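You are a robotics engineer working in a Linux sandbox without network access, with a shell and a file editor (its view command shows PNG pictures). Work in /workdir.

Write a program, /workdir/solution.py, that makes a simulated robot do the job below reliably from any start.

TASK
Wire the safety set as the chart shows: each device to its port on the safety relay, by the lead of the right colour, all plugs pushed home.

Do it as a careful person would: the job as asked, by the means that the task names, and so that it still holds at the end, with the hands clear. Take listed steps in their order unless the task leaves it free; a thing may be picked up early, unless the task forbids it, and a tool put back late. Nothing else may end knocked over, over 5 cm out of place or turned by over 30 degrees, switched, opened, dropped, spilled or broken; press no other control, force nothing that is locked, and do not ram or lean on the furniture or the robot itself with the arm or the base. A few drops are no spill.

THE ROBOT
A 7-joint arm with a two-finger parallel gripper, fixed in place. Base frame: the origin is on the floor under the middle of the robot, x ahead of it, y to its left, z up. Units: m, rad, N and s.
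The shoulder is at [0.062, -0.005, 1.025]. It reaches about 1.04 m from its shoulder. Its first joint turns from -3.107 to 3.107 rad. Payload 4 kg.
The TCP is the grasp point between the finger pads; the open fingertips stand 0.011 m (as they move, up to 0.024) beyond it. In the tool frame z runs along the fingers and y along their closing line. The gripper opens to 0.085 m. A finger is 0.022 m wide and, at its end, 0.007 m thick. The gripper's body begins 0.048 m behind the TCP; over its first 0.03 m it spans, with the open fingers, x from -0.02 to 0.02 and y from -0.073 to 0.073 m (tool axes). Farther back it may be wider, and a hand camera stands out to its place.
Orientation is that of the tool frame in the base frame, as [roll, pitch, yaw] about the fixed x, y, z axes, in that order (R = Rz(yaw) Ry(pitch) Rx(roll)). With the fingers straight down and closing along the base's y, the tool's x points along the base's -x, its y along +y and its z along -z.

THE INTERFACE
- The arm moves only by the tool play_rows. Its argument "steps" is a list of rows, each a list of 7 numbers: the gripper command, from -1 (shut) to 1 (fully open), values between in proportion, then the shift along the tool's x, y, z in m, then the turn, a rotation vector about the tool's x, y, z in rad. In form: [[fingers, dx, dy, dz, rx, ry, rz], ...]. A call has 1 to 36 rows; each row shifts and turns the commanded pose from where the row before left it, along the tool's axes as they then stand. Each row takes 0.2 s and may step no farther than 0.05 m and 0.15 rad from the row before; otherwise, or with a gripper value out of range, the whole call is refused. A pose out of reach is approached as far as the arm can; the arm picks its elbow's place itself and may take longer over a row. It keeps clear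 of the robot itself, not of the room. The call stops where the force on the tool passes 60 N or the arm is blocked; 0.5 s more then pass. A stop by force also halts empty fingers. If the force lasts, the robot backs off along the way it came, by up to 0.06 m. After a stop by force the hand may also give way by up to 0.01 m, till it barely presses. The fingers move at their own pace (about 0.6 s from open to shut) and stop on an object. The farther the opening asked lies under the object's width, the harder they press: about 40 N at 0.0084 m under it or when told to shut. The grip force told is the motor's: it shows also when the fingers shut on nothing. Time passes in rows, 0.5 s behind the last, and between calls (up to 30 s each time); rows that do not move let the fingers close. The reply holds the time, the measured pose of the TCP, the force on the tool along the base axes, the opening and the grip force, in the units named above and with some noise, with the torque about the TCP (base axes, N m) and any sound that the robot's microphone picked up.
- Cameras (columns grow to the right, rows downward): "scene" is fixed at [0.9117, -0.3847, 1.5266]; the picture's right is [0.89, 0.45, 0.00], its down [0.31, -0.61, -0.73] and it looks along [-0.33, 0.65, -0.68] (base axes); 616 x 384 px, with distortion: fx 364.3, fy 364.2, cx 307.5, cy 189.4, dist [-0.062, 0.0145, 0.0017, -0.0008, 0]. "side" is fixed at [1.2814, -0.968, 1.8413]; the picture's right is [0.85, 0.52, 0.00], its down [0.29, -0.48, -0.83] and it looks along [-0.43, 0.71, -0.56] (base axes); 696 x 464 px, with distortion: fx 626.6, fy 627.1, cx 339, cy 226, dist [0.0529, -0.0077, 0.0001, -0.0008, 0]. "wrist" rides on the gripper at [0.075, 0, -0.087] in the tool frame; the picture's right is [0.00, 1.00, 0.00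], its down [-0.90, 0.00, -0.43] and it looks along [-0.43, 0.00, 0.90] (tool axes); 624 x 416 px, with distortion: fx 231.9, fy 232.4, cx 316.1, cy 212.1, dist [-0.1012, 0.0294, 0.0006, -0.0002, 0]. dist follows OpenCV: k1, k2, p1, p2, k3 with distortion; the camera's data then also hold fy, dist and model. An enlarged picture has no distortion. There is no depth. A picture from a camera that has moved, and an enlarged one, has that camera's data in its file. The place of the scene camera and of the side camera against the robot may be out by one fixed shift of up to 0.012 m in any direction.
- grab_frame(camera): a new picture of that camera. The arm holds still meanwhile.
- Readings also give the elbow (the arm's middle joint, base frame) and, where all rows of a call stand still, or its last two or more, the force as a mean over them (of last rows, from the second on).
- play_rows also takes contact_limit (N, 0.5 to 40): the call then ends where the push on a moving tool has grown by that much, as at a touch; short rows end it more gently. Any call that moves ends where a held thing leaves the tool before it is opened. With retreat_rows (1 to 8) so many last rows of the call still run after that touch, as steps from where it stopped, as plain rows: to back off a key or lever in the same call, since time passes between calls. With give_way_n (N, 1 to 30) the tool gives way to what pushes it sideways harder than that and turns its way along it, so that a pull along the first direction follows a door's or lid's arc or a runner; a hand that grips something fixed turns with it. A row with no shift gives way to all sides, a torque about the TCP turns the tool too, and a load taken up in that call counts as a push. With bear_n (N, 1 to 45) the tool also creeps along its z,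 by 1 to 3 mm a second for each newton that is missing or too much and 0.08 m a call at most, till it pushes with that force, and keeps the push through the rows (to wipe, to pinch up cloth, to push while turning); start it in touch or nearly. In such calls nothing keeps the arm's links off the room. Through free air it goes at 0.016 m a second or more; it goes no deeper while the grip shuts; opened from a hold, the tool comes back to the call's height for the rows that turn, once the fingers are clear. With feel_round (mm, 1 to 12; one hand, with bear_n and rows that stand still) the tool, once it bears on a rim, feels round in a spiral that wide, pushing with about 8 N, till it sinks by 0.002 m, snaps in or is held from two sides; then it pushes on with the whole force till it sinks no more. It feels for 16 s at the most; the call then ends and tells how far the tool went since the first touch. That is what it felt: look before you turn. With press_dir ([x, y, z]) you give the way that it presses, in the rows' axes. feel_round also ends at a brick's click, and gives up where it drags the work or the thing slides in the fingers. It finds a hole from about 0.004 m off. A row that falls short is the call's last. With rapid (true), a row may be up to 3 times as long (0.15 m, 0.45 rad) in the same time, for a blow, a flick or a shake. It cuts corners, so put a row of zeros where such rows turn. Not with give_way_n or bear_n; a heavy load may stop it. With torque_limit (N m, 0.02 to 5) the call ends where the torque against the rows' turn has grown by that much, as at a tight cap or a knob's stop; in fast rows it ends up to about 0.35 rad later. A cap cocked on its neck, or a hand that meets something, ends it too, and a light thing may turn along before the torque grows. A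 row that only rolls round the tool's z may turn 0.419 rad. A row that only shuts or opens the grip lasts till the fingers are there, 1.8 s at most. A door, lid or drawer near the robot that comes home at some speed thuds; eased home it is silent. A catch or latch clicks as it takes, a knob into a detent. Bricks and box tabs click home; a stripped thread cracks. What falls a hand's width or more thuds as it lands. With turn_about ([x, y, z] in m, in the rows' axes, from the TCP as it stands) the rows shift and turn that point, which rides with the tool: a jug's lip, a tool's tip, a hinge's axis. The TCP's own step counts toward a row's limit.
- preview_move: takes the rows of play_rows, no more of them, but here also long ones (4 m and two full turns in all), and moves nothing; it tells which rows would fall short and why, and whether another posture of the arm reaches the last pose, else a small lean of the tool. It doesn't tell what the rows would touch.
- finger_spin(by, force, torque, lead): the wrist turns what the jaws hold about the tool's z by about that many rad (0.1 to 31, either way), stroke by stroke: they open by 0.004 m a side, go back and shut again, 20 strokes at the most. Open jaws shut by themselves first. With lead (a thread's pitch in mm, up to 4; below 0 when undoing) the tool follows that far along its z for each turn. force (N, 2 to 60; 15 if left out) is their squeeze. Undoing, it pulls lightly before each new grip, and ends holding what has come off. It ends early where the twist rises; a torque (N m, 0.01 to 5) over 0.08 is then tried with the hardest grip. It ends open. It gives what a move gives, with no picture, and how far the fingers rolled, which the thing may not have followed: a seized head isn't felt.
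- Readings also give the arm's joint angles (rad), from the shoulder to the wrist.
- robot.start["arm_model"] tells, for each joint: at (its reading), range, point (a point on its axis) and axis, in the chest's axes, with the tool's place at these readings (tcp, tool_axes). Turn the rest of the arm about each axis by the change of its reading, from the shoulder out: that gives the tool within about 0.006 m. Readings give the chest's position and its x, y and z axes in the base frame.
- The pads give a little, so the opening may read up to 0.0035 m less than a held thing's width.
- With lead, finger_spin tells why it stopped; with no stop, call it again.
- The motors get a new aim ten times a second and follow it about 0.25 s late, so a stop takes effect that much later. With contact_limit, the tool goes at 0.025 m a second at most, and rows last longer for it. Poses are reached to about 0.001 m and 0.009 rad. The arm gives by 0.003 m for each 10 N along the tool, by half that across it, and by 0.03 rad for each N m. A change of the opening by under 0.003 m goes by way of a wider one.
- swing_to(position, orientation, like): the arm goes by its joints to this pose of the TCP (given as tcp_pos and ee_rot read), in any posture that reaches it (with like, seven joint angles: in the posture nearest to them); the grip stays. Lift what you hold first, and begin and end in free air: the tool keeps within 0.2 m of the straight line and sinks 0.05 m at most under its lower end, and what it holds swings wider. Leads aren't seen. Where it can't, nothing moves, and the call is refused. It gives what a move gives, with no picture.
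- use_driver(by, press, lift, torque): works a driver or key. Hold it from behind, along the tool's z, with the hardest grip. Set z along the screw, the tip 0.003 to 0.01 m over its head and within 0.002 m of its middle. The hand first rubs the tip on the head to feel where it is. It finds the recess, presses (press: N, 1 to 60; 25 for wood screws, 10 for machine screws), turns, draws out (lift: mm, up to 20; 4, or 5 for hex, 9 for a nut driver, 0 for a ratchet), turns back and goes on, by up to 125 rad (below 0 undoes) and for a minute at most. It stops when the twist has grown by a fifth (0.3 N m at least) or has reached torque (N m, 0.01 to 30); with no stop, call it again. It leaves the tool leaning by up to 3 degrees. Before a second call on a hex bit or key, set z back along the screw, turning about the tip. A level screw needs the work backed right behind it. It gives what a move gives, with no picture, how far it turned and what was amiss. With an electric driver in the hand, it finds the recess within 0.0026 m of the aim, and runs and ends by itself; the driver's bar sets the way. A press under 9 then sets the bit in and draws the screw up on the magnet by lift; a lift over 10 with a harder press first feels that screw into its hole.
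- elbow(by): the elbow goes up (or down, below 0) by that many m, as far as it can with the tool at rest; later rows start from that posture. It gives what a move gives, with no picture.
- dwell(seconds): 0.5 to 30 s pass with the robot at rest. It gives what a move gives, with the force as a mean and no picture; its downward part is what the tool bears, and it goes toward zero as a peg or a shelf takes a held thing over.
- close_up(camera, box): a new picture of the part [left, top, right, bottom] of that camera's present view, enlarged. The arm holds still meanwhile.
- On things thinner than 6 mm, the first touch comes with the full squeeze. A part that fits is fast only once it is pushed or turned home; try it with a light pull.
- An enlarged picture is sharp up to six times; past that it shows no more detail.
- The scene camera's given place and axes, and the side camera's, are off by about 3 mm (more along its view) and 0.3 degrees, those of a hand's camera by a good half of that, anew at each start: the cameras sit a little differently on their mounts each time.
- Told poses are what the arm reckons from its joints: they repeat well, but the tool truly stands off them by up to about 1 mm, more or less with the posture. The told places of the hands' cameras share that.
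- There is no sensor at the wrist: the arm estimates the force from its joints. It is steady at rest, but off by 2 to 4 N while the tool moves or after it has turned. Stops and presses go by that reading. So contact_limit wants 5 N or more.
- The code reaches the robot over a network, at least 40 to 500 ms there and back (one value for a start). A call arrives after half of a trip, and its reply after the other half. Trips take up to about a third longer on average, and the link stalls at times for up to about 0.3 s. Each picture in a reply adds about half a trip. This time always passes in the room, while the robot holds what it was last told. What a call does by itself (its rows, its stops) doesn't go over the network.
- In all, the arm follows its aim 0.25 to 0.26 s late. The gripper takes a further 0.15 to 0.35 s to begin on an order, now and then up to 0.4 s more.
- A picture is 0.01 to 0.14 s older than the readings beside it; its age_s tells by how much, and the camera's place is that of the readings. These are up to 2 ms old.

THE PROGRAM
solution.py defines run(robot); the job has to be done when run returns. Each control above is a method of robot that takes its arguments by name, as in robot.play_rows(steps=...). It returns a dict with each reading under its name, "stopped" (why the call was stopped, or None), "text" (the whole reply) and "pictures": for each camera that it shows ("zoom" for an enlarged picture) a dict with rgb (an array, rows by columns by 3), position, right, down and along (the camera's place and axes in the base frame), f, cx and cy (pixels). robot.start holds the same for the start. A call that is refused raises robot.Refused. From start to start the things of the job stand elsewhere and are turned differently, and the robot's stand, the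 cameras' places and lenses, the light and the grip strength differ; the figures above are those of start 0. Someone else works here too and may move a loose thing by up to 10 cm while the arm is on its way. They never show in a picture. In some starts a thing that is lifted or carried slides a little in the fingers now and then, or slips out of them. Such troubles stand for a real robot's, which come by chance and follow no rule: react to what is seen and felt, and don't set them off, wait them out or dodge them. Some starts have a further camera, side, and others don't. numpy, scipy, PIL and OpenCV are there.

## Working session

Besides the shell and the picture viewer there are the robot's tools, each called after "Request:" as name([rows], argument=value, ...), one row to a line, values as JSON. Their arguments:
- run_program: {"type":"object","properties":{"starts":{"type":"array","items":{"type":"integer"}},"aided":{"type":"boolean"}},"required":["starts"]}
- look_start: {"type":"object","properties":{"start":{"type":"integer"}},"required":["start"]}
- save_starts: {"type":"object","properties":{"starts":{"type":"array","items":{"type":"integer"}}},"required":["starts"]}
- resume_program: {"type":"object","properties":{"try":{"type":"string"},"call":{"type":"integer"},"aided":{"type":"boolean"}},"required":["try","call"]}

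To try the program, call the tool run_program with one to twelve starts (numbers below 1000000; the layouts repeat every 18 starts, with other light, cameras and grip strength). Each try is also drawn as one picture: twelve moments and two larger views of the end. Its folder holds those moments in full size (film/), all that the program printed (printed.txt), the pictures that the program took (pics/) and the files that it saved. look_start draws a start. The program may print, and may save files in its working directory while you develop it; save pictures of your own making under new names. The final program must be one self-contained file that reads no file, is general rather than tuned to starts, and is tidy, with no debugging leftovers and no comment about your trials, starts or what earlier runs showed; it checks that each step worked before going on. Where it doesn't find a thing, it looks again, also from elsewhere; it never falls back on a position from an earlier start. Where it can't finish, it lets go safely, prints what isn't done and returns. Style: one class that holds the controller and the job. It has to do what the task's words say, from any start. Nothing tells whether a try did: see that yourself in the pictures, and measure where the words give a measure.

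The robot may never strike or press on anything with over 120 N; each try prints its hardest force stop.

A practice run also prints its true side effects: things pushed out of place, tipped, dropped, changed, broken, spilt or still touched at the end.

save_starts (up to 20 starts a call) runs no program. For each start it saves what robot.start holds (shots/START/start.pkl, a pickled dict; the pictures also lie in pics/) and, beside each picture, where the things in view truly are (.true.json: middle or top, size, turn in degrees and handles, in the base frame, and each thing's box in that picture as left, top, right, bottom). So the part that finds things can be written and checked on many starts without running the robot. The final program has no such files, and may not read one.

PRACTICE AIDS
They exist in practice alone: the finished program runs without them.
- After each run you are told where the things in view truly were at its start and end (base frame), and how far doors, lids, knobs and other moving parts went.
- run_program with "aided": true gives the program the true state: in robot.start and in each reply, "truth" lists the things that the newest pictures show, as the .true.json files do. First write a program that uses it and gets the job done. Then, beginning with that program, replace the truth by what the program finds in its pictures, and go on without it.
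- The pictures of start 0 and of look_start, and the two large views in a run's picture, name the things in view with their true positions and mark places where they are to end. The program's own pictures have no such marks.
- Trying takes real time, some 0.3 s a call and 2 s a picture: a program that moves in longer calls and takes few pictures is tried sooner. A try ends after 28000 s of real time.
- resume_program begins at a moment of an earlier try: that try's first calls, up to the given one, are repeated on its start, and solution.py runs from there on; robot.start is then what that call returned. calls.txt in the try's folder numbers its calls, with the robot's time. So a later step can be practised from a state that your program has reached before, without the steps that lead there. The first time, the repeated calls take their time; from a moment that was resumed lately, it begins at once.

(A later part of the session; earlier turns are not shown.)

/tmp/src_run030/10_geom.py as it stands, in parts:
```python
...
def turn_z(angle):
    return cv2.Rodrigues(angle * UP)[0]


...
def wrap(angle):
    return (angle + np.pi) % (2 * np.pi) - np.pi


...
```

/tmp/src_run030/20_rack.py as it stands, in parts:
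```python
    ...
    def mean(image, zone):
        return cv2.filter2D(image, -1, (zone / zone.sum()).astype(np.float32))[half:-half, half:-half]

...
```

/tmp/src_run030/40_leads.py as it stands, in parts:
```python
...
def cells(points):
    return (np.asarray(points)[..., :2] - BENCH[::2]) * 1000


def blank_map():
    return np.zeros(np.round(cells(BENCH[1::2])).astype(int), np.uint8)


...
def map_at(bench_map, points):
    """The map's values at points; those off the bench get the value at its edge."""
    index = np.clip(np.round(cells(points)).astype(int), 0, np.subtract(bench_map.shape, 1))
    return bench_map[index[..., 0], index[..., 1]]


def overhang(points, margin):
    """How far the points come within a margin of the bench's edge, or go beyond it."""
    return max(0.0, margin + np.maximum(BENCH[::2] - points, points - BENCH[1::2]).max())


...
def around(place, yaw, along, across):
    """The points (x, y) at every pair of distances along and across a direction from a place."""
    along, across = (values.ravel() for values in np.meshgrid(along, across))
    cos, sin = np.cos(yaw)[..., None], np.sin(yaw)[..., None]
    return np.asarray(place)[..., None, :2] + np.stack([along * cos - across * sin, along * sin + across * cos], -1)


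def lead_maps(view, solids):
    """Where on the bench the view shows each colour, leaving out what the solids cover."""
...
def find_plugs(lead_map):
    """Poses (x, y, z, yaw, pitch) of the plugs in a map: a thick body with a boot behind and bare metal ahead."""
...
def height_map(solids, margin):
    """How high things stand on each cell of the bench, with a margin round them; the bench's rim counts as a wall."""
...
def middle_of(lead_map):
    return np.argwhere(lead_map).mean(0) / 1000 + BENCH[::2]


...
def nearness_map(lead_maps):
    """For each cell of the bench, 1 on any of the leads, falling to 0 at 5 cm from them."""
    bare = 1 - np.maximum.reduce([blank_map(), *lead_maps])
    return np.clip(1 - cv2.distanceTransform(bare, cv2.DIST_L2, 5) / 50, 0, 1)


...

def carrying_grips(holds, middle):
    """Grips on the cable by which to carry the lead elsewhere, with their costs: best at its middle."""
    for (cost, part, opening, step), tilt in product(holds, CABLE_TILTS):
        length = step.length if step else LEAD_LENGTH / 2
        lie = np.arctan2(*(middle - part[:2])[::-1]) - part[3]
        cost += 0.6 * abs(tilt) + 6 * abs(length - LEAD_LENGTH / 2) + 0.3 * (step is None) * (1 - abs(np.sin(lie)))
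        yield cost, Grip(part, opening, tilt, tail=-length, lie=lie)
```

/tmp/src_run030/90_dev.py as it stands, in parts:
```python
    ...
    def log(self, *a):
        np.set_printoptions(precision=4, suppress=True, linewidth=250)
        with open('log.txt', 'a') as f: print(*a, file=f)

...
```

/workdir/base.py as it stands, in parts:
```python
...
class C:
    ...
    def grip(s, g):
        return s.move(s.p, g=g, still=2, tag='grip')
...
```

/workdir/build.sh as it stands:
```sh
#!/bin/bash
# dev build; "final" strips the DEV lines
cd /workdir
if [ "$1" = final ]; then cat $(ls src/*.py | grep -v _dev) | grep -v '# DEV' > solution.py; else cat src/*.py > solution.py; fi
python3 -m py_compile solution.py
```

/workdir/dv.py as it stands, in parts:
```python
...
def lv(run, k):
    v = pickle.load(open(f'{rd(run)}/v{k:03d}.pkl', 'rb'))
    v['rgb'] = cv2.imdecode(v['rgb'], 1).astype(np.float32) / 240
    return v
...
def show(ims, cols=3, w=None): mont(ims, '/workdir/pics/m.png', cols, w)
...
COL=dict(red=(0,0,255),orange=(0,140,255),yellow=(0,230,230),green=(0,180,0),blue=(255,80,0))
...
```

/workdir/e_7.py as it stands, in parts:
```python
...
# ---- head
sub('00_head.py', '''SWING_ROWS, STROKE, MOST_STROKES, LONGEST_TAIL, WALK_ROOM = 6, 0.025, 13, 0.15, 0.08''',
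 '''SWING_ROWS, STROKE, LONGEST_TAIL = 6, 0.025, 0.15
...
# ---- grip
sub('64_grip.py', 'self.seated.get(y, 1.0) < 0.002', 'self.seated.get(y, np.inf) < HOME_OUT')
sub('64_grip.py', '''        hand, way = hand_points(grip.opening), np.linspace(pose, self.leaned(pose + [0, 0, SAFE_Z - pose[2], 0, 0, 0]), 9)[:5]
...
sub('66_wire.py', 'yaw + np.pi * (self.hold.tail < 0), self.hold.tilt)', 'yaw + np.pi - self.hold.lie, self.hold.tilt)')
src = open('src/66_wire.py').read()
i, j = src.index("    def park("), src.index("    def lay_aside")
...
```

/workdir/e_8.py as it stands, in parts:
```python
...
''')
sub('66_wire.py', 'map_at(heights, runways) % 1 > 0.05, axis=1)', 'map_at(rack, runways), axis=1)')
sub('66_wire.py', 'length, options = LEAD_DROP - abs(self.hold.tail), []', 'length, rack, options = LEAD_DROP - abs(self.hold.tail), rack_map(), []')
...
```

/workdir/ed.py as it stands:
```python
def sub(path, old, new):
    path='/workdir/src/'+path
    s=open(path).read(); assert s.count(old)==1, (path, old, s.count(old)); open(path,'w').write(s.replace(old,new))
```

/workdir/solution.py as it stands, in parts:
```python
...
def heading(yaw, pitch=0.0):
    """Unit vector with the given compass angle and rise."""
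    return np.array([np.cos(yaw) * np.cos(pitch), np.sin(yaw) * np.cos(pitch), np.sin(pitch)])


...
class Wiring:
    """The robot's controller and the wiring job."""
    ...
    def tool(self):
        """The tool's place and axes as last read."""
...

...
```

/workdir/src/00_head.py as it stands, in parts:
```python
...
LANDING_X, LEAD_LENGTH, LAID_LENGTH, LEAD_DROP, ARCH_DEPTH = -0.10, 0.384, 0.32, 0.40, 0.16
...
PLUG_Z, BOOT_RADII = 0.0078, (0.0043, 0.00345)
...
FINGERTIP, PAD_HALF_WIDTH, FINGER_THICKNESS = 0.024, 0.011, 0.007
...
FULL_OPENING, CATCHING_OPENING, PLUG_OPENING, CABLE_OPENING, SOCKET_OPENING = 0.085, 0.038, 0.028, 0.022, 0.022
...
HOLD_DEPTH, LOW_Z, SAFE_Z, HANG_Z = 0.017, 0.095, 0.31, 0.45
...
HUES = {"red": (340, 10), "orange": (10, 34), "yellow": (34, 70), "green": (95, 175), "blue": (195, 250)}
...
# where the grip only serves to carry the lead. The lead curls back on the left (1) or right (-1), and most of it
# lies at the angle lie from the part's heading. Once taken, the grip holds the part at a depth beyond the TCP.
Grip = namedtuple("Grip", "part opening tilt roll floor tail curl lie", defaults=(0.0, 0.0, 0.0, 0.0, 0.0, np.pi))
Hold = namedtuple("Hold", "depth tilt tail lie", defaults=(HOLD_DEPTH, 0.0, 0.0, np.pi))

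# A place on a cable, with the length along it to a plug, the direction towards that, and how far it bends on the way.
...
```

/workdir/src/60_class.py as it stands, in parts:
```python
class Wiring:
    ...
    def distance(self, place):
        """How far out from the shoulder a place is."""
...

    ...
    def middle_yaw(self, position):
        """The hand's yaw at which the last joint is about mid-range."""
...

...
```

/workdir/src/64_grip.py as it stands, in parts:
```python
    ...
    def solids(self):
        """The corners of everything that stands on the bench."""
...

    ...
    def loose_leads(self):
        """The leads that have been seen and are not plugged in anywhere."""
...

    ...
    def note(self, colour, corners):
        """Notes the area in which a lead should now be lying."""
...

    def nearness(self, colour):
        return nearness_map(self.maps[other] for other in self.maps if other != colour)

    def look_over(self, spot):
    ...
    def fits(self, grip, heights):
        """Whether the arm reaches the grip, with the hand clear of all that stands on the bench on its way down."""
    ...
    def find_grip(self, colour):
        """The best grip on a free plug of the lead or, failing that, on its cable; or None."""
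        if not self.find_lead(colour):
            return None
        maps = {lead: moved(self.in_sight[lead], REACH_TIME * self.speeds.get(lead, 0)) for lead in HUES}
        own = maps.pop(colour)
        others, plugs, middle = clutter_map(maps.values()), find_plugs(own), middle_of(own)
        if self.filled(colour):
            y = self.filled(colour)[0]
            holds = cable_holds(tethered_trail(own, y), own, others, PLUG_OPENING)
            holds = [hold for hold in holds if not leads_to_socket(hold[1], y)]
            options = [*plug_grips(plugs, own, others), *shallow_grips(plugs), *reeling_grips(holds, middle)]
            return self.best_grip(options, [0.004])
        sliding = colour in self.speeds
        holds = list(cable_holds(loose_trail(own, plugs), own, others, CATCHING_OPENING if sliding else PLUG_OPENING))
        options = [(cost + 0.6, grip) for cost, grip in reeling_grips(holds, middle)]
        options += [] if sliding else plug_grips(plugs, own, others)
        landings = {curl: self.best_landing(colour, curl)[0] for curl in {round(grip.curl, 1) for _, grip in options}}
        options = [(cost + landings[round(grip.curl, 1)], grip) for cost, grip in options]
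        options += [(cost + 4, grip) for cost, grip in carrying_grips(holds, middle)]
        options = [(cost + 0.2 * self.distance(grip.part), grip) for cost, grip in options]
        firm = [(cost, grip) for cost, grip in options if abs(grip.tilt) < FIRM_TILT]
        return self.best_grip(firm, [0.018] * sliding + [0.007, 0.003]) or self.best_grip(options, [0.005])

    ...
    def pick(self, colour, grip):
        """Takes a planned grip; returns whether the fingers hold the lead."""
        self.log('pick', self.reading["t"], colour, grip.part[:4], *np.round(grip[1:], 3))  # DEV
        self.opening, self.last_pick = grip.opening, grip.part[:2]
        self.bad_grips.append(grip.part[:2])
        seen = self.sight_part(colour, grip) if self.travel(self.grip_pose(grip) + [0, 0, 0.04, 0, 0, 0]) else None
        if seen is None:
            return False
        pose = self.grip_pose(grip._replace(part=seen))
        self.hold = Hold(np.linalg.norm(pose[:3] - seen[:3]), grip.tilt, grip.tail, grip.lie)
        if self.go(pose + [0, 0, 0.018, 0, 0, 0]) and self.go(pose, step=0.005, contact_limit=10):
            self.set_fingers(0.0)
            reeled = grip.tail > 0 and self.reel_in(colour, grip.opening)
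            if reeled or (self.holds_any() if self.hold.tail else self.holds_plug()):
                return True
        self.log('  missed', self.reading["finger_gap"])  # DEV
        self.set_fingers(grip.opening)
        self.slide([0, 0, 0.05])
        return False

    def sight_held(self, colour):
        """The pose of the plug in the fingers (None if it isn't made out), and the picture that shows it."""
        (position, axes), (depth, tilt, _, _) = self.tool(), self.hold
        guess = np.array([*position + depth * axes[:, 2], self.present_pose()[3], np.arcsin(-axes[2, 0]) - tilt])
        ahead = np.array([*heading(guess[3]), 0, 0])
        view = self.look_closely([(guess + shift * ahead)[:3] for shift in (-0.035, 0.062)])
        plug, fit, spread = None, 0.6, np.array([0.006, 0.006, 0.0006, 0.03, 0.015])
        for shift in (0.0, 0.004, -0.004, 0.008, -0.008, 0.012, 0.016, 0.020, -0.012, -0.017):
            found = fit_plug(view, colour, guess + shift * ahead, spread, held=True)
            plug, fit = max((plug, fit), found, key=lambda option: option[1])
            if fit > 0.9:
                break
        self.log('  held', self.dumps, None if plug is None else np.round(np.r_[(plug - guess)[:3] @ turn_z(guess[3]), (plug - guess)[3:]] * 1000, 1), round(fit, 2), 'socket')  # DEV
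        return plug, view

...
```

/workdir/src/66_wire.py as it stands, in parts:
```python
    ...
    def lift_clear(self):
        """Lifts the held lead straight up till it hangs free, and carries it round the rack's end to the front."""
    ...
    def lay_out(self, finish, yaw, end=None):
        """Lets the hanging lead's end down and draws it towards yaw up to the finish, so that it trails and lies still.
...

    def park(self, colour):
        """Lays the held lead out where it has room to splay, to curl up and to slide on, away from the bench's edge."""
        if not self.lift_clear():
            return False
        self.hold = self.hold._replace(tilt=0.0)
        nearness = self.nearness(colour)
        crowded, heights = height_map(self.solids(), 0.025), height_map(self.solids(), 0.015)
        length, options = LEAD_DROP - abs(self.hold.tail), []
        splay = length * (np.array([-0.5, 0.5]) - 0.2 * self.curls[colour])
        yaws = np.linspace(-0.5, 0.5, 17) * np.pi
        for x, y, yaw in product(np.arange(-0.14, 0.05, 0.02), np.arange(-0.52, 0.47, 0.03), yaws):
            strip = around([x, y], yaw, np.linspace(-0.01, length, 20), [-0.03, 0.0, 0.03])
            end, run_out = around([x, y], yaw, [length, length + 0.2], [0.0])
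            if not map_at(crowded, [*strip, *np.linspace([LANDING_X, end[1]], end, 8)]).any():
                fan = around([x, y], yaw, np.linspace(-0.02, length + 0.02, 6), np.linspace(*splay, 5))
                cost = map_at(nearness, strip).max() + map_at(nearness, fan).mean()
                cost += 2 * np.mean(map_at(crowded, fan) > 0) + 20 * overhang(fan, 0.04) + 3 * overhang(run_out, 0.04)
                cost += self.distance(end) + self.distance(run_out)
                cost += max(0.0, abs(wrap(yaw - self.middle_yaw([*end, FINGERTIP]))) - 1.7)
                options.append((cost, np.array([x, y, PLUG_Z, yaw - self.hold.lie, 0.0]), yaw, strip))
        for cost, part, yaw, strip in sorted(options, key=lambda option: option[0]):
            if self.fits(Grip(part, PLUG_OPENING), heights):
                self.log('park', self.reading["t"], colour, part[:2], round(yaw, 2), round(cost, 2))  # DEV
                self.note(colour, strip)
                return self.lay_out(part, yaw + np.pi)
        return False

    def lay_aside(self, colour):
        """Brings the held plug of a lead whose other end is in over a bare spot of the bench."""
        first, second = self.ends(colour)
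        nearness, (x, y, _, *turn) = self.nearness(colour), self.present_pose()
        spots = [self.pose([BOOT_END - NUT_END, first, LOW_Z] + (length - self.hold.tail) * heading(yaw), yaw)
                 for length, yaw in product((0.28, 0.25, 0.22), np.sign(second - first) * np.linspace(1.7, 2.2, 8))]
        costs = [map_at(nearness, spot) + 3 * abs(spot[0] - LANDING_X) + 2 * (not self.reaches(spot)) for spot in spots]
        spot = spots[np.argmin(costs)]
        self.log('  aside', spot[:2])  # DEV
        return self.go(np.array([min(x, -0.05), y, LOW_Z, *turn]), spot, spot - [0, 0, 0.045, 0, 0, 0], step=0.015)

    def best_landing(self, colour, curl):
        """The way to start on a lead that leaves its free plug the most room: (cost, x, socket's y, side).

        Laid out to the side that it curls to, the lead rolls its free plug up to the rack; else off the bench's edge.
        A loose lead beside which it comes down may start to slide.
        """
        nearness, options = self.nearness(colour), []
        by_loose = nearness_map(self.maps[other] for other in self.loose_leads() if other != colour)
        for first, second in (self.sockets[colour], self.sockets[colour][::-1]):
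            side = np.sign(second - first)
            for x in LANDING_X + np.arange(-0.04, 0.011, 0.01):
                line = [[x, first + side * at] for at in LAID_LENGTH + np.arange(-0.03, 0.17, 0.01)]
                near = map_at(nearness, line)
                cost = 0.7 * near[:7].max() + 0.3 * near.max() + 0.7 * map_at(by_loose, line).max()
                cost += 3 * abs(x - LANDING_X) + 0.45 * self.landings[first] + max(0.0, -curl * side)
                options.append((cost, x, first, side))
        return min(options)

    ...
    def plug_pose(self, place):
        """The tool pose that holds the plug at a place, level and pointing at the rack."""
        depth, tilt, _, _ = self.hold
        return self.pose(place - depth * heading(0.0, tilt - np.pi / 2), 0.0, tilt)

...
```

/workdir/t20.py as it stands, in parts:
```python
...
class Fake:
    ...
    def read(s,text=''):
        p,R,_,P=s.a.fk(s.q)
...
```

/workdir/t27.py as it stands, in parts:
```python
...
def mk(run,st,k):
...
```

```bash
cd /workdir && cat t30.py; cat t27.py | head -60; sed -n 1,150p src/40_leads.py; cat dv.py
```

```text
# first-lead order and landing, old (run 030 code) against new
from dv import *
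import importlib.util, glob, re
s=importlib.util.spec_from_file_location('A','runs/030_start216/solution.py'); A=importlib.util.module_from_spec(s); s.loader.exec_module(A)
seen=set()
for d in sorted(glob.glob('runs/030_start*')+glob.glob('runs/028_start*')):
    run,st=int(d[5:8]),int(d.split('start')[1])
    if st%18 in seen: continue
    seen.add(st%18)
    L=open(d+'/log.txt').read(); L=L[:L.index('STEP')]
    ks=[int(k) for k in re.findall(r'watch (\d+)',L)]
    out=[]
    for W in (A.Wiring,Wiring):
        w=W.__new__(W); v=lv((run,st),ks[0]); w.seated={}; w.chart=v['chart']; w.start=pickle.load(open(d+'/start.pkl','rb')); w.origin=v['origin']; w.axes=v['frame']
        w.sockets=dict(yellow=(.036,.212),blue=(-.036,.142),red=(.072,-.142),orange=(0.,-.21),green=(-.072,-.278)); w.maps={}; w.landings=Counter(); w.setbacks=Counter()
        for k in ks:
            for c,m in lead_maps(lv((run,st),k),w.solids()).items():
                if m.sum()>max(400,w.maps[c].sum() if c in w.maps else 0): w.maps[c]=m
        u={c:w.urge(c) for c in w.sockets}; o=sorted(u,key=u.get)[::-1]
        first=np.round(w.best_landing('orange',0),2).tolist(); w.landings[first[2]]+=1
        out.append(f"{o[0][0]}{u[o[0]]:.1f} {o[1][0]}{u[o[1]]:.1f} {first} then {np.round(w.best_landing('orange',0),2).tolist()}")
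    print(st%18,st,' || '.join(out))
# why no direct plug grip on loose leads?
from dv import *
ims=[]
def mk(run,st,k):
    start=pickle.load(open(f'runs/{run:03d}_start{st}/start.pkl','rb'))
    v=lv((run,st),k); w=Wiring.__new__(Wiring); w.seated=v['seated']; w.chart=v['chart']; w.start=start; w.origin=v['origin']; w.axes=v['frame']
    w.sockets=dict(yellow=(.036,.212),blue=(-.036,.142),red=(.072,-.142),orange=(0.,-.21),green=(-.072,-.278))
    w.in_sight=lead_maps(v,w.solids()); w.maps={a:b for a,b in w.in_sight.items() if b.any()}; w.speeds={}; w.bad_grips=[]; w.landings=Counter(); w.log=lambda *a:0; w.find_lead=lambda c:w.in_sight[c].sum()>400
    return w,v
if __name__=='__main__':
  run=int(sys.argv[1])
  for st in map(int,sys.argv[2:]):
    k=None; L=open(f'runs/{run:03d}_start{st}/log.txt').read().splitlines()
    for n,l in enumerate(L):
        if l.startswith('watch'): k=int(l.split()[1])
        if l.startswith("grip") and float(l.split()[1])<1200:
            c=l.split()[2]
            if 'True' in l and float(L[n+1].split()[-3])==0: continue
            w,v=mk(run,st,k)
            if w.filled(c): continue
            own=w.in_sight[c]; others=clutter_map(w.in_sight[o] for o in HUES if o!=c)
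            plugs=find_plugs(own); g=w.find_grip(c)
            print(st,k,c,'->',g and (np.round(g.part[:4],2),np.round(g[1:6],3)))
            H=height_map(w.solids(),0.007)
            for p in plugs:
                gs=[g for _,g in plug_grips([p],own,others)]
                print('    plug',np.round(p[:4],2),'dist %.3f'%w.distance(p),'rel %.2f'%wrap(p[3]-w.bearing(p)),'width %.3f'%bare_width(own,others,p),len(gs),'reach',sum(w.reaches(w.grip_pose(g)) for g in gs),'fit',sum(w.fits(g,H) for g in gs))
            im=bgr(sample(v,bench_points(0.006))); px=lambda p:tuple(np.round(cells(p)[::-1]).astype(int).tolist())
            for p in plugs: cv2.arrowedLine(im,px(p[:3]),px(p[:3]+.03*heading(p[3])),(255,255,0),1)
            if g: cv2.arrowedLine(im,px(g.part[:3]),px(g.part[:3]+.03*heading(g.part[3])),(255,0,255),2)
            ctr=middle_of(own) if own.any() else np.zeros(2)
            i=int(np.clip(cells(ctr)[0],160,470)); j=int(np.clip(cells(ctr)[1],170,1060)); im=np.ascontiguousarray(im[i-160:i+160,j-170:j+170][::-1,::-1])
            cv2.putText(im,f'{st}:{k} {c}',(3,20),0,.6,(255,0,255),2); ims.append(im)
  show(ims[:32],6,255)
# ---------------------------------------------------------------- maps of the bench, a cell to the millimetre

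def cells(points):
    return (np.asarray(points)[..., :2] - BENCH[::2]) * 1000


def blank_map():
    return np.zeros(np.round(cells(BENCH[1::2])).astype(int), np.uint8)


def bench_points(height):
    return grid([*BENCH[::2], height], [0.001, 0, 0], [0, 0.001, 0], *blank_map().shape)


def map_at(bench_map, points):
    """The map's values at points; those off the bench get the value at its edge."""
    index = np.clip(np.round(cells(points)).astype(int), 0, np.subtract(bench_map.shape, 1))
    return bench_map[index[..., 0], index[..., 1]]


def overhang(points, margin):
    """How far the points come within a margin of the bench's edge, or go beyond it."""
    return max(0.0, margin + np.maximum(BENCH[::2] - points, points - BENCH[1::2]).max())


def fill(bench_map, points, value=1):
    """Marks the area that the points span."""
    cv2.fillConvexPoly(bench_map, cv2.convexHull(np.round(cells(points)[:, ::-1]).astype(np.int32)), value)


def around(place, yaw, along, across):
    """The points (x, y) at every pair of distances along and across a direction from a place."""
    along, across = (values.ravel() for values in np.meshgrid(along, across))
    cos, sin = np.cos(yaw)[..., None], np.sin(yaw)[..., None]
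    return np.asarray(place)[..., None, :2] + np.stack([along * cos - across * sin, along * sin + across * cos], -1)


def lead_maps(view, solids):
    """Where on the bench the view shows each colour, leaving out what the solids cover."""
    picture = cv2.GaussianBlur(sample(view, bench_points(0.006)), (0, 0), 0.8)
    hidden, eye = blank_map(), view["eye"]
    for corners in solids:
        fill(hidden, eye + (corners - eye) * ((eye[2] - 0.006) / np.maximum(eye[2] - corners[:, 2:], 0.02)))
    hidden = cv2.dilate(hidden, disc(5))
    hidden[[*range(6), *range(-6, 0)]] = hidden[:, [*range(6), *range(-6, 0)]] = 1
    maps = {}
    for colour in HUES:
        strength = tint(picture, colour)
        shown = colour_mask(picture, colour, 0.16) & (strength > 0.42 * cv2.dilate(strength, disc(4))) & (1 - hidden)
        _, labels, stats, _ = cv2.connectedComponentsWithStats(shown)
        maps[colour] = ((stats[labels, cv2.CC_STAT_AREA] > 60) & (labels > 0)).astype(np.uint8)
    return maps


# ---------------------------------------------------------------- plugs and cables

def find_plugs(lead_map):
    """Poses (x, y, z, yaw, pitch) of the plugs in a map: a thick body with a boot behind and bare metal ahead."""
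    zones = ((1.0, np.linspace(-0.0115, 0.0115, 7), np.linspace(-0.006, 0.006, 5)),
             (0.5, np.linspace(-0.028, -0.016, 5), [-0.001, 0.001]),
             (-1.0, [0.0175, 0.0195, 0.022], np.linspace(-0.006, 0.006, 5)),
             (-0.3, [-0.022, -0.019], [-0.009, 0.009]),
             (-0.5, np.linspace(-0.012, 0.012, 5), [-0.011, -0.010, 0.010, 0.011]))
    soft = cv2.GaussianBlur(lead_map.astype(np.float32), (0, 0), 1.0)
    labels, count = ndimage.label(cv2.distanceTransform(lead_map, cv2.DIST_L2, 5) > 5.2)
    found = []
    for middle in ndimage.center_of_mass(labels > 0, labels, range(1, count + 1)):
        x, y, yaw = *(np.divide(middle, 1000) + BENCH[::2]), 0.0
        for shift, turns in ((0.002, np.arange(-np.pi, np.pi, 0.2)), (0.0005, np.linspace(-0.15, 0.15, 11))):
            shifts = shift * np.arange(-3, 4)
            tries = np.stack(np.meshgrid(x + shifts, y + shifts, yaw + turns), -1).reshape(-1, 3)
            scores = sum(weight * map_at(soft, around(tries, tries[:, 2], along, across)).mean(1)
                         for weight, along, across in zones)
            x, y, yaw = tries[np.argmax(scores)]
        found.append((scores.max(), np.array([x, y, PLUG_Z, yaw, 0.0])))
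    plugs = []
    for score, plug in sorted(found, key=lambda option: -option[0]):
        apart = [np.abs((plug - better)[:3] @ turn_z(better[3])) for better in plugs]
        if score > 0.95 and all(along > 0.032 or across > 0.011 for along, across, _ in apart):
            plugs.append(plug)
    return plugs[:2]


def find_cable(lead_map):
    """Poses (x, y, z, yaw, pitch) along the single, fairly straight stretches of cable in a map."""
    depth = cv2.distanceTransform(lead_map, cv2.DIST_L2, 5)
    marked = np.argwhere(lead_map)
    stretches = []
    for cell in np.argwhere((depth >= cv2.dilate(depth, disc(1))) & (depth > 1.3) & (depth < 4.5)):
        if all(np.linalg.norm(cells(stretch) - cell) > 7 for stretch in stretches):
            near = marked[np.linalg.norm(marked - cell, axis=1) < 14]
            spreads, directions = np.linalg.eigh(np.cov(near.T))
            if spreads[0] < 7 and spreads[1] > 45:
                x, y = near.mean(0) / 1000 + BENCH[::2]
                stretches.append(np.array([x, y, CABLE_RADIUS, np.arctan2(*directions[::-1, 1]), 0.0]))
    return stretches


def follow_cable(lead_map, place, yaw):
    """The trail of a cable from the boot of a plug that faces yaw, as steps."""
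    soft = cv2.GaussianBlur(lead_map.astype(np.float32), (0, 0), 2.0)
    turns, trail, first_yaw = np.linspace(-0.7, 0.7, 15), [], yaw
    for length in np.arange(-BOOT_END, LEAD_LENGTH + BOOT_END, 0.005):
        trail.append(Step(length, place, yaw, abs(yaw - first_yaw)))
        behind = around(place, yaw + turns, [-0.005, -0.008, -0.012], [0.0])
        scores = map_at(soft, behind).mean(1) - 0.15 * np.abs(turns)
        if scores.max() < 0.12:
            break
        yaw += turns[scores.argmax()]
        place = place - 0.005 * heading(yaw)[:2]
    return trail


def to_other_plug(trail):
    return [Step(LEAD_LENGTH - length, place, yaw + np.pi, abs(yaw - trail[-1].yaw)) for length, place, yaw, _ in trail]


def loose_trail(lead_map, plugs):
    """The trails of a loose lead's halves to their plugs, followed from those that are seen."""
    trails = [follow_cable(lead_map, plug[:2] + BOOT_END * heading(plug[3])[:2], plug[3]) for plug in plugs]
    return [step for trail in trails for step in trail + to_other_plug(trail) if step.length <= LEAD_LENGTH / 2]


def tethered_trail(lead_map, y):
    """The trail of a lead to its free plug, followed from the socket at y; empty if it runs over the bench's edge."""
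    points = np.argwhere(lead_map) / 1000 + BENCH[::2]
    trail = follow_cable(lead_map, points[np.linalg.norm(points - [BOOT_END - NUT_END, y], axis=1).argmin()], 0.0)
    return to_other_plug(trail) if trail[-1].place[0] > BENCH[0] + 0.018 else []


def plug_edges(pose, eye):
    """Lines on a plug that show as edges from the eye: seven round its coloured part, then two across the metal."""
    axis = heading(*pose[3:])
    sight = eye - pose[:3]
    near = sight - (sight @ axis) * axis
    near /= np.linalg.norm(near)
    rim = 135 if (sight + BODY_END * axis) @ axis < 0 else 45
    tip = 0 if (sight - PIN_END * axis) @ axis < 0 else 180
    body, nut, pin = PLUG_RADIUS, NUT_RADIUS - 0.0001, PIN_RADIUS
    right = [((0.011, body, 87), (-0.011, body, 87)), ((-BODY_END, body, 90), (-BODY_END, body, rim)),
             ((-0.018, BOOT_RADII[0], 88), (-0.023, BOOT_RADII[1], 88))]
    left = [np.multiply(line[::-1], [1, 1, -1]) for line in right]
    across = [((at, radius, turn - 55), (at, radius, turn + 55))
              for at, radius, turn in ((BODY_END, body, 0), (NUT_END, nut, 0), (PIN_END, pin, tip))]
    lines = np.array([np.linspace(*ends, 9) for ends in right + left + across])
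    along, radius, degrees = lines.transpose(2, 0, 1)[..., None]
    angle = np.radians(degrees)
    return pose[:3] + along * axis + radius * (np.cos(angle) * near + np.sin(angle) * np.cross(axis, near))


import pickle, glob, os, sys, cv2, numpy as np
np.set_printoptions(precision=4, suppress=True, linewidth=200)
from solution import *
from mont import mont
def rd(n): return '/workdir/runs/%03d_start%d' % n if isinstance(n, tuple) else glob.glob(f'/workdir/runs/{n:03d}_*')[0]
def lv(run, k):
    v = pickle.load(open(f'{rd(run)}/v{k:03d}.pkl', 'rb'))
    v['rgb'] = cv2.imdecode(v['rgb'], 1).astype(np.float32) / 240
    return v
def bgr(im, text=None):
    im = np.ascontiguousarray(np.clip(im[..., ::-1] * 255, 0, 255).astype(np.uint8))
    if text is not None: cv2.putText(im, str(text), (3, 14), 0, 0.5, (255, 0, 255), 1)
    return im
def show(ims, cols=3, w=None): mont(ims, '/workdir/pics/m.png', cols, w)
def draw_fit(v,pose,text=None):
    import solution
    im=bgr(v['rgb'],text)
    for L in project(v,plug_edges(pose,v['eye'])):
        cv2.polylines(im,[np.round(np.nan_to_num(L)*8).astype(np.int32)],False,(0,255,0),1,cv2.LINE_AA,3)
    f,c,m=solution.DBG
    for p,k in zip(f.reshape(-1,2),c.ravel()):
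        if np.isfinite(p).all(): cv2.circle(im,tuple(np.round(p).astype(int).tolist()),1,(255,0,255) if k else (255,255,0),-1)
    return im
COL=dict(red=(0,0,255),orange=(0,140,255),yellow=(0,230,230),green=(0,180,0),blue=(255,80,0))
def draw_map(v,solids,text=None,cable=True):
    im=bgr(sample(v,bench_points(0.006))*0.7+0.2)
    maps=lead_maps(v,solids)
    px=lambda p:tuple(np.round(cells(p)[::-1]).astype(int).tolist())
    for c,m in maps.items():
        im[m>0]=COL[c]
    for c,m in maps.items():
        for p in find_plugs(m): cv2.arrowedLine(im,px(p[:3]-.014*heading(p[3])),px(p[:3]+.036*heading(p[3])),(0,0,0),2)
        if cable:
          for p in find_cable(m): cv2.line(im,px(p[:3]-.004*heading(p[3]+1.57)),px(p[:3]+.004*heading(p[3]+1.57)),(0,0,0),1)
    im=np.ascontiguousarray(im[::-1,::-1])
    if text is not None: cv2.putText(im, str(text), (3, 24), 0, 0.8, (255, 0, 255), 2)
    return im
if __name__ == '__main__':
    run = eval(sys.argv[1]); show([bgr(lv(run, int(k))['rgb'], k) for k in sys.argv[4:]], int(sys.argv[2]), int(sys.argv[3]) or None)
```

```bash
cd /workdir && ./build.sh && cat > t31.py <<'E'
# carrying parks: rest shape and where the lead went
from t27 import *
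import re
ev=[]
for d in sorted(glob.glob('runs/02[68]_start*')+glob.glob('runs/03[03]_start*')):
    run,st=int(d[5:8]),int(d.split('start')[1]); L=open(d+'/log.txt').read().splitlines(); k=None
    for n,l in enumerate(L):
        if l.startswith('watch'): k=int(l.split()[1])
        if l.startswith('pick'):
            nums=[float(x) for x in re.findall(r'-?\d+\.?\d*(?:e-?\d+)?',l)]; pk=(k,l.split()[2],np.array(nums[1:5]),nums[9],nums[11])
        if l.startswith('park') and pk[3]<0:
            k0,c,part,tail,lie=pk
            w,v=mk(run,st,k0); own=w.in_sight[c]; plugs=find_plugs(own); lie_abs=part[3]+lie
            nums=[float(x) for x in re.findall(r'-?\d+\.?\d*(?:e-?\d+)?',l)]; P=np.array([nums[1],nums[2],0]); yaw=nums[3]
            rel=lambda p,o,a:np.round([*((np.r_[p[:2],0]-np.r_[o[:2],0])@turn_z(a))[:2],wrap(p[3]-a)],2).tolist()
            print(run,st,st%18,c,'tail',tail,'rest',[rel(p,part,lie_abs) for p in plugs],'park',P[:2],yaw)
            shown=0
            for m in L[n:]:
                if m.startswith('pick') and c in m: break
                if m.startswith('watch') and f"'{c}'" in m:
                    w2,v2=mk(run,st,int(m.split()[1])); o=w2.in_sight[c]
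                    if o.sum()>400 and shown<2: shown+=1; print('      +%.0fs'%(v2['t']-nums[0]),'mid',rel([*middle_of(o),0,yaw],P,yaw)[:2],[rel(p,P,yaw) for p in find_plugs(o)])
E
python3 t31.py
```

```text
26 105 15 yellow tail -0.075 rest [[0.0, 0.07, 1.04], [0.15, 0.02, 0.07]] park [-0.08  0.23] 1.18
      +27s mid [0.13, 0.02] [[0.24, -0.06, -1.12], [0.11, 0.11, -0.18]]
26 54 0 red tail -0.192 rest [[0.18, -0.02, 0.56], [0.15, 0.02, 0.59]] park [-0.11  0.32] 1.57
      +27s mid [0.1, 0.03] [[0.19, 0.01, 0.8], [0.11, 0.11, 1.26]]
      +108s mid [0.1, 0.03] [[0.19, 0.01, 0.8], [0.11, 0.11, 1.26]]
26 69 15 yellow tail -0.192 rest [[0.16, -0.01, -1.21], [0.11, -0.03, -1.24]] park [-0.14 -0.52] 1.18
      +26s mid [0.07, 0.03] [[0.12, 0.03, -0.58], [0.14, -0.01, -1.21]]
      +31s mid [0.07, 0.03] [[0.12, 0.03, -0.58], [0.15, -0.01, -1.29]]
26 72 0 red tail -0.192 rest [[0.15, 0.02, 0.55], [0.18, -0.02, 0.58]] park [-0.11  0.32] 1.57
      +24s mid [0.18, -0.02] [[0.21, 0.06, 1.29], [0.25, -0.08, 0.55]]
26 80 8 red tail -0.192 rest [[0.12, 0.02, 1.66], [0.06, 0.02, 1.69]] park [-0.155 -0.49 ] 1.18
      +45s mid [0.05, 0.05] [[0.09, 0.11, 2.1], [0.09, 0.03, 0.74]]
      +104s mid [0.05, 0.04] [[0.09, 0.11, 2.13], [0.08, 0.03, 0.77]]
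26 87 15 yellow tail -0.192 rest [[0.17, -0.01, -1.28], [0.11, -0.03, -1.25]] park [-0.14  0.41] -1.18
      +40s mid [0.19, -0.05] [[0.11, -0.13, -2.87], [0.33, -0.02, 1.73]]
      +102s mid [0.19, -0.05] [[0.11, -0.13, -2.87], [0.33, -0.03, -1.22]]
26 98 8 red tail -0.192 rest [[0.15, 0.0, 1.32], [0.09, 0.02, 1.32]] park [-0.155 -0.49 ] 1.18
28 108 0 red tail -0.192 rest [[0.15, 0.02, 0.56], [0.18, -0.03, 0.53]] park [-0.1   0.11] 1.57
      +31s mid [0.16, -0.05] [[0.17, 0.05, 1.6], [0.27, -0.15, -0.02]]
      +51s mid [0.17, -0.07] [[0.17, 0.05, 1.6], [0.25, -0.16, 0.12]]
28 116 8 red tail -0.192 rest [[0.09, 0.02, 1.37], [0.15, 0.01, 1.37]] park [-0.1   0.11] 1.57
      +42s mid [0.08, -0.0] [[0.1, 0.01, 1.32], [0.15, 0.01, 1.26]]
      +58s mid [0.08, -0.0] [[0.15, 0.01, 1.26], [0.1, 0.01, 1.32]]
28 123 15 yellow tail -0.192 rest [[0.13, -0.02, -1.04], [0.17, 0.01, -1.01]] park [-0.12  0.32] 0.59
      +36s mid [0.19, -0.02] [[0.15, -0.11, -2.62]]
      +39s mid [0.22, -0.0] [[0.15, -0.11, -2.59], [0.33, 0.05, -0.76]]
28 134 8 red tail -0.192 rest [[0.09, 0.02, 1.35], [0.15, 0.0, 1.35]] park [-0.1   0.11] 1.57
      +34s mid [0.08, 0.03] [[0.12, 0.03, 1.32], [0.07, 0.11, 2.48]]
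      +48s mid [0.08, 0.03] [[0.12, 0.03, 1.32], [0.07, 0.11, 2.48]]
28 141 15 yellow tail -0.192 rest [[0.13, -0.02, -0.99], [0.17, 0.01, -0.99]] park [-0.12  0.32] 0.59
      +39s mid [0.09, -0.01] [[0.08, -0.11, -1.99], [0.19, 0.02, -0.9]]
      +43s mid [0.09, -0.01] [[0.08, -0.11, -1.96], [0.19, 0.02, -0.87]]
28 90 0 red tail -0.192 rest [[0.15, 0.03, 0.59], [0.18, -0.02, 0.59]] park [-0.1   0.11] 1.57
      +35s mid [0.09, 0.03] [[0.18, 0.02, 0.89], [0.11, 0.12, 1.29]]
      +54s mid [0.09, 0.03] [[0.11, 0.12, 1.32], [0.18, 0.02, 0.89]]
30 216 0 red tail -0.192 rest [[0.15, 0.02, 0.54], [0.18, -0.02, 0.54]] park [-0.1   0.11] 1.57
      +27s mid [0.08, 0.02] [[0.18, -0.0, 0.69], [0.08, 0.12, 1.63]]
      +44s mid [0.09, 0.02] [[0.18, -0.0, 0.72], [0.08, 0.12, 1.6]]
30 224 8 red tail -0.192 rest [[0.09, 0.02, 1.35], [0.15, 0.0, 1.32]] park [-0.1   0.11] 1.57
      +32s mid [0.08, -0.0] [[0.14, 0.01, 1.4], [0.11, 0.01, 1.2]]
      +45s mid [0.08, -0.01] [[0.14, 0.01, 1.4], [0.11, 0.01, 1.23]]
30 231 15 yellow tail -0.192 rest [[0.13, -0.02, -1.0], [0.17, 0.01, -0.94]] park [-0.1  -0.52] 1.57
      +21s mid [0.09, 0.0] [[0.13, -0.03, -1.05], [0.15, -0.02, -1.42]]
      +31s mid [0.09, 0.0] [[0.13, -0.03, -1.08], [0.15, -0.02, -1.39]]
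30 231 15 green tail -0.189 rest [[0.16, 0.06, 0.29], [0.15, -0.04, 0.12]] park [-0.1  -0.52] 0.79
      +31s mid [0.12, -0.03] [[0.18, -0.02, -0.07], [0.17, -0.06, -0.13]]
      +122s mid [0.11, -0.03] [[0.17, -0.06, -0.13], [0.18, -0.02, -0.1]]
33 234 0 red tail -0.192 rest [[0.18, -0.02, 0.57], [0.15, 0.02, 0.57]] park [-0.1   0.11] 1.57
      +30s mid [0.13, -0.0] [[0.11, 0.12, 2.17]]
      +49s mid [0.16, -0.04] [[0.11, 0.12, 2.17], [0.25, -0.17, -0.28]]
33 242 8 red tail -0.192 rest [[0.15, 0.01, 1.36], [0.09, 0.02, 1.36]] park [-0.1   0.11] 1.57
      +31s mid [0.09, -0.01] [[0.16, -0.01, 1.03], [0.11, 0.01, 1.23]]
      +44s mid [0.09, -0.01] [[0.16, -0.01, 1.03], [0.11, 0.01, 1.23]]
33 242 8 green tail -0.164 rest [[0.18, 0.04, -0.02], [0.17, -0.05, -0.27]] park [-0.08 -0.52] 1.57
      +25s mid [0.17, 0.03] [[0.23, 0.05, 0.01], [0.23, 0.03, 0.2]]
33 249 15 yellow tail -0.192 rest [[0.13, -0.02, -1.05], [0.17, 0.01, -1.05]] park [-0.14  0.35] 0.39
      +36s mid [0.27, 0.02] [[0.19, -0.03, 3.06], [0.39, 0.01, -0.41]]
33 260 8 red tail -0.192 rest [[0.09, 0.02, 1.33], [0.15, 0.0, 1.3]] park [-0.1   0.11] 1.57
33 267 15 yellow tail -0.192 rest [[0.13, -0.02, -0.99], [0.17, 0.01, -0.96]] park [-0.12  0.32] 0.59
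      +36s mid [0.18, -0.02] [[0.1, -0.06, -3.07]]
```

```bash
cd /workdir && cp -r src /tmp/src_run033 && cp solution.py /tmp/sol033.py && python3 - <<'E'
from ed import sub
sub('00_head.py', '''# lies at the angle lie from the part's heading. Once taken, the grip holds the part at a depth beyond the TCP.
Grip = namedtuple("Grip", "part opening tilt roll floor tail curl lie", defaults=(0.0, 0.0, 0.0, 0.0, 0.0, np.pi))
Hold = namedtuple("Hold", "depth tilt tail lie", defaults=(HOLD_DEPTH, 0.0, 0.0, np.pi))
''', '''# lies at the angle lie from the part's heading; the plugs of a carried lead point off that line by the angle veer.
# Once taken, the grip holds the part at a depth beyond the TCP.
Grip = namedtuple("Grip", "part opening tilt roll floor tail curl lie veer", defaults=(0, 0, 0, 0, 0, np.pi, 0))
Hold = namedtuple("Hold", "depth tilt tail lie veer", defaults=(HOLD_DEPTH, 0, 0, np.pi, 0))
''')
sub('40_leads.py', '''def carrying_grips(holds, middle):''', '''def carrying_grips(holds, middle, plugs):''')
sub('40_leads.py', '''        lie = np.arctan2(*(middle - part[:2])[::-1]) - part[3]
''', '''        lie = np.arctan2(*(middle - part[:2])[::-1]) - part[3]
        veer = np.angle(sum(np.exp(1j * (plug[3] - part[3] - lie)) for plug in plugs))
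''')
sub('40_leads.py', 'tail=-length, lie=lie)', 'tail=-length, lie=lie, veer=veer)')
sub('64_grip.py', 'carrying_grips(holds, middle)]', 'carrying_grips(holds, middle, plugs)]')
sub('64_grip.py', 'grip.tilt, grip.tail, grip.lie)', 'grip.tilt, grip.tail, grip.lie, grip.veer)')
sub('64_grip.py', '(position, axes), (depth, tilt, _, _) = self.tool(), self.hold', '(position, axes), (depth, tilt, *_) = self.tool(), self.hold')
sub('66_wire.py', 'depth, tilt, _, _ = self.hold', 'depth, tilt, *_ = self.hold')
sub('66_wire.py', '''- 0.2 * self.curls[colour])''', '''- 0.2 * self.curls[colour] + 0.3 * np.sin(self.hold.veer))''')
sub('66_wire.py', '''            end, run_out = around([x, y], yaw, [length, length + 0.2], [0.0])
''', '''            end = [x, y] + length * heading(yaw)[:2]
            run_out = end + 0.2 * heading(yaw + self.hold.veer)[:2]
''')
E
./build.sh && cat > t32.py <<'E'
# where would carrying parks go now?
from t27 import *
import re, importlib.util
s=importlib.util.spec_from_file_location('A','/tmp/sol033.py'); A=importlib.util.module_from_spec(s); s.loader.exec_module(A)
ims=[]
for d in sorted(glob.glob('runs/028_start*')+glob.glob('runs/03[03]_start*')):
    run,st=int(d[5:8]),int(d.split('start')[1]); L=open(d+'/log.txt').read().splitlines(); ks=[]
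    if len(sys.argv)>1 and str(st) not in sys.argv[1:]: continue
    for n,l in enumerate(L):
        if l.startswith('watch'): ks.append(int(l.split()[1]))
        if l.startswith('pick'):
            nums=[float(x) for x in re.findall(r'-?\d+\.?\d*(?:e-?\d+)?',l)]; pk=(ks[-1],l.split()[2],np.array(nums[1:5]),nums[9],nums[11])
        if l.startswith('park') and pk[3]<0:
            k0,c,part,tail,lie=pk
            w,v=mk(run,st,k0); plugs=find_plugs(w.in_sight[c]); veer=np.angle(sum(np.exp(1j*(p[3]-part[3]-lie)) for p in plugs))
            maps={}
            for k in ks[-8:]:
                for cc,m in lead_maps(lv((run,st),k),w.solids()).items():
                    if m.sum()>2500 or (cc not in maps and m.sum()>400): maps[cc]=m
            w.maps=maps
            for cc,(a,b) in w.sockets.items():
                if a in w.seated and b in w.seated: w.note(cc,[[x,y] for x in (0.0,-ARCH_DEPTH) for y in (a,b)])
            out=[]; im=np.full((*blank_map().shape,3),200,np.uint8); im[height_map(w.solids(),0.001)>0]=120
            for cc,m in w.maps.items(): im[m>0]=COL[cc]
            px=lambda p:tuple(np.round(cells(p)[::-1]).astype(int).tolist())
            for M,col in ((A,(0,0,0)),(sys.modules['solution'],(255,0,255))):
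                u=M.Wiring.__new__(M.Wiring); u.__dict__.update(w.__dict__); u.maps=dict(w.maps); u.curls=Counter(); u.reading={'t':0}
                u.hold=M.Hold(0.017,0,tail,lie) if M is A else M.Hold(0.017,0,tail,lie,veer)
                u.lift_clear=lambda:True; u.lay_out=lambda *a:True; got=[]; u.log=lambda *a:got.append(a); u.park(c)
                p,yaw,cost=got[0][3:]; out.append((np.round(p,2).tolist(),yaw,cost)); e=p+(LEAD_DROP+tail)*heading(yaw)[:2]
                cv2.line(im,px(p),px(e),col,5); cv2.arrowedLine(im,px(e),px(e+.08*heading(yaw+veer)[:2]),col,4)
            print(run,st,st%18,c,'veer %.2f'%veer,*[f'{a} {b:.2f} {c_:.2f} |' for a,b,c_ in out])
            im=np.ascontiguousarray(im[::-1,::-1]); cv2.putText(im,f'{st} {c}',(3,50),0,2,(255,0,255),3); ims.append(im)
show(ims,4,330)
E
python3 t32.py
```

```text
28 108 0 red veer 0.54 [-0.1, 0.11] 1.57 1.54 | [-0.08, 0.11] 1.57 1.72 |
28 116 8 red veer 1.37 [-0.1, 0.11] 1.57 1.46 | [-0.14, 0.32] 0.00 1.56 |
28 123 15 yellow veer -1.03 [-0.12, 0.32] 0.59 1.65 | [-0.14, 0.23] 1.57 1.48 |
28 134 8 red veer 1.35 [-0.1, 0.11] 1.57 1.46 | [-0.14, 0.32] 0.00 1.56 |
28 141 15 yellow veer -0.99 [-0.12, 0.32] 0.59 1.66 | [-0.14, 0.23] 1.57 1.49 |
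28 90 0 red veer 0.59 [-0.1, 0.11] 1.57 1.54 | [-0.08, 0.11] 1.57 1.77 |
30 216 0 red veer 0.54 [-0.1, 0.11] 1.57 1.54 | [-0.08, 0.11] 1.57 1.72 |
30 224 8 red veer 1.33 [-0.1, 0.11] 1.57 1.46 | [-0.14, 0.32] 0.00 1.57 |
30 231 15 yellow veer -0.97 [-0.1, -0.52] 1.57 1.21 | [-0.14, -0.52] 1.57 1.25 |
30 231 15 green veer 0.20 [-0.1, -0.52] 0.79 1.66 | [-0.1, -0.52] 0.79 1.63 |
33 234 0 red veer 0.57 [-0.1, 0.11] 1.57 1.54 | [-0.08, 0.11] 1.57 1.75 |
33 242 8 red veer 1.36 [-0.1, 0.11] 1.57 1.46 | [-0.14, 0.32] 0.00 1.56 |
33 242 8 green veer -0.15 [-0.08, -0.52] 1.57 1.25 | [-0.08, -0.52] 1.57 1.28 |
33 249 15 yellow veer -1.05 [-0.14, 0.35] 0.39 1.64 | [-0.14, 0.23] 1.57 1.48 |
33 260 8 red veer 1.32 [-0.1, 0.11] 1.57 1.46 | [-0.14, 0.32] 0.00 1.57 |
33 267 15 yellow veer -0.97 [-0.12, 0.32] 0.59 1.66 | [-0.14, 0.23] 1.57 1.50 |
```

View /workdir/pics/m.png

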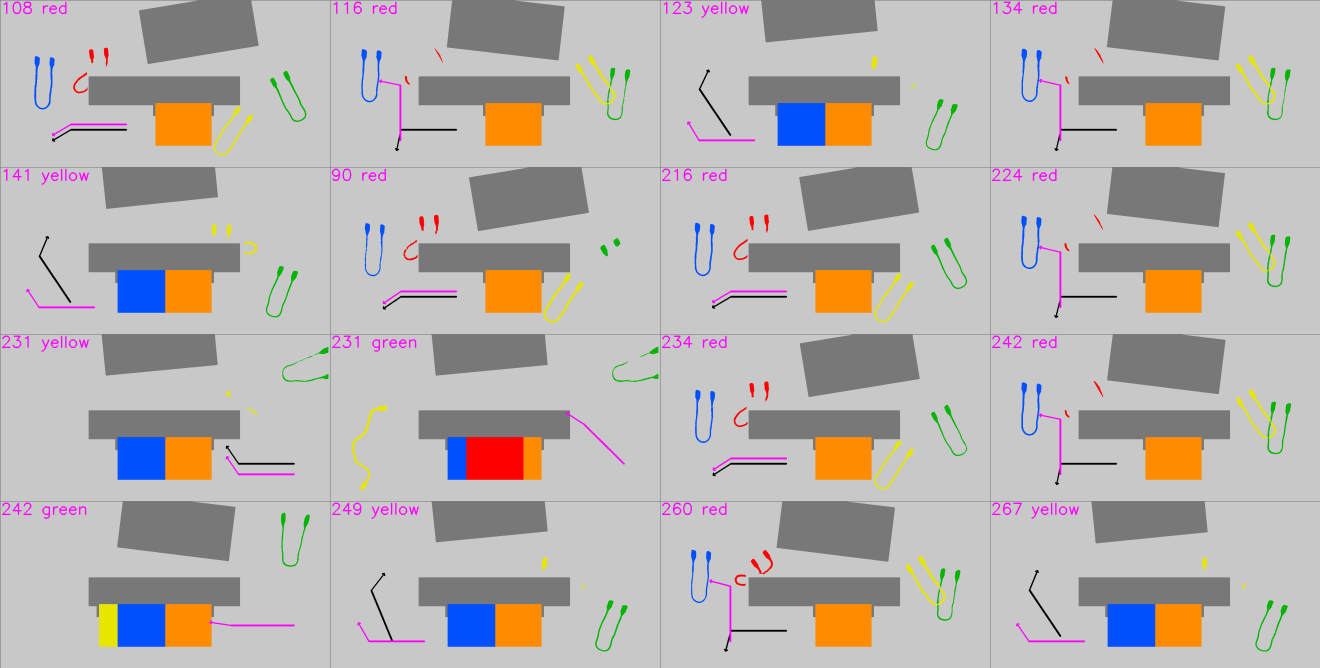

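```bash
cd /workdir && python3 - <<'E'
from ed import sub
s=open('src/66_wire.py').read()
a=s.index('    def park(self, colour):'); b=s.index('    def lay_aside')
new='''    def park(self, colour):
        """Lays the held lead out where it has room to splay, to curl up and to slide on the way its plugs point."""
        if not self.lift_clear():
            return False
        self.hold = self.hold._replace(tilt=0.0)
        nearness, by_loose = self.nearness(colour), self.nearness(colour, self.loose_leads())
        crowded, heights = height_map(self.solids(), 0.025), height_map(self.solids(), 0.015)
        length, veer, options = LEAD_DROP - abs(self.hold.tail), self.hold.veer, []
        splay = length * (np.array([-0.5, 0.5]) - 0.2 * self.curls[colour] + 0.3 * np.sin(veer))
        yaws = np.linspace(-0.5, 0.5, 17) * np.pi
        for x, y, yaw in product(np.arange(-0.14, 0.05, 0.02), np.arange(-0.52, 0.47, 0.03), yaws):
            strip = around([x, y], yaw, np.linspace(-0.01, length, 20), [-0.03, 0.0, 0.03])
            end = [x, y] + length * heading(yaw)[:2]
            if not map_at(crowded, [*strip, *np.linspace([LANDING_X, end[1]], end, 8)]).any():
                fan = around([x, y], yaw, np.linspace(-0.02, length + 0.02, 6), np.linspace(*splay, 5))
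                run_out = around(end, yaw + veer, np.linspace(0, 0.2, 6), [0.0])
                cost = map_at(nearness, strip).max() + map_at(nearness, fan).mean()
                cost += 0.5 * map_at(by_loose, run_out).max() + 2 * np.mean(map_at(crowded, fan) > 0)
                cost += 20 * overhang(fan, 0.04) + 3 * overhang(run_out, 0.04)
                cost += self.distance(end) + self.distance(run_out[-1])
                cost += max(0.0, abs(wrap(yaw + veer - self.middle_yaw([*end, FINGERTIP]))) - 1.7)
                options.append((cost, np.array([x, y, PLUG_Z, yaw - self.hold.lie, 0.0]), yaw, strip))
        for cost, part, yaw, strip in sorted(options, key=lambda option: option[0]):
            if self.fits(Grip(part, PLUG_OPENING), heights):
                self.log('park', self.reading["t"], colour, part[:2], round(yaw, 2), round(cost, 2))  # DEV
                self.note(colour, strip)
                return self.lay_out(part, yaw + np.pi)
        return False

'''
open('src/66_wire.py','w').write(s[:a]+new+s[b:])
sub('62_find.py','''    def nearness(self, colour):
        return nearness_map(self.maps[other] for other in self.maps if other != colour)
''','''    def nearness(self, colour, leads=HUES):
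        """The map of nearness to those of the leads that aren't of this colour."""
        return nearness_map(self.maps[other] for other in self.maps if other in leads and other != colour)
''')
sub('66_wire.py','''        nearness, options = self.nearness(colour), []
        by_loose = nearness_map(self.maps[other] for other in self.loose_leads() if other != colour)
''','''        nearness, by_loose, options = self.nearness(colour), self.nearness(colour, self.loose_leads()), []
''')
E
./build.sh && python3 t32.py
```

```text
Traceback (most recent call last):
  File "<stdin>", line 35, in <module>
  File "/workdir/ed.py", line 3, in sub
    s=open(path).read(); assert s.count(old)==1, (path, old, s.count(old)); open(path,'w').write(s.replace(old,new))
                                ^^^^^^^^^^^^^^^
AssertionError: ('/workdir/src/62_find.py', '    def nearness(self, colour):\n        return nearness_map(self.maps[other] for other in self.maps if other != colour)\n', 0)
Traceback (most recent call last):
  File "/workdir/t32.py", line 29, in <module>
    u.lift_clear=lambda:True; u.lay_out=lambda *a:True; got=[]; u.log=lambda *a:got.append(a); u.park(c)
                                                                                               ~~~~~~^^^
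  File "/workdir/solution.py", line 1258, in park
    nearness, by_loose = self.nearness(colour), self.nearness(colour, self.loose_leads())
                                                ~~~~~~~~~~~~~^^^^^^^^^^^^^^^^^^^^^^^^^^^^
TypeError: Wiring.nearness() takes 2 positional arguments but 3 were given
```

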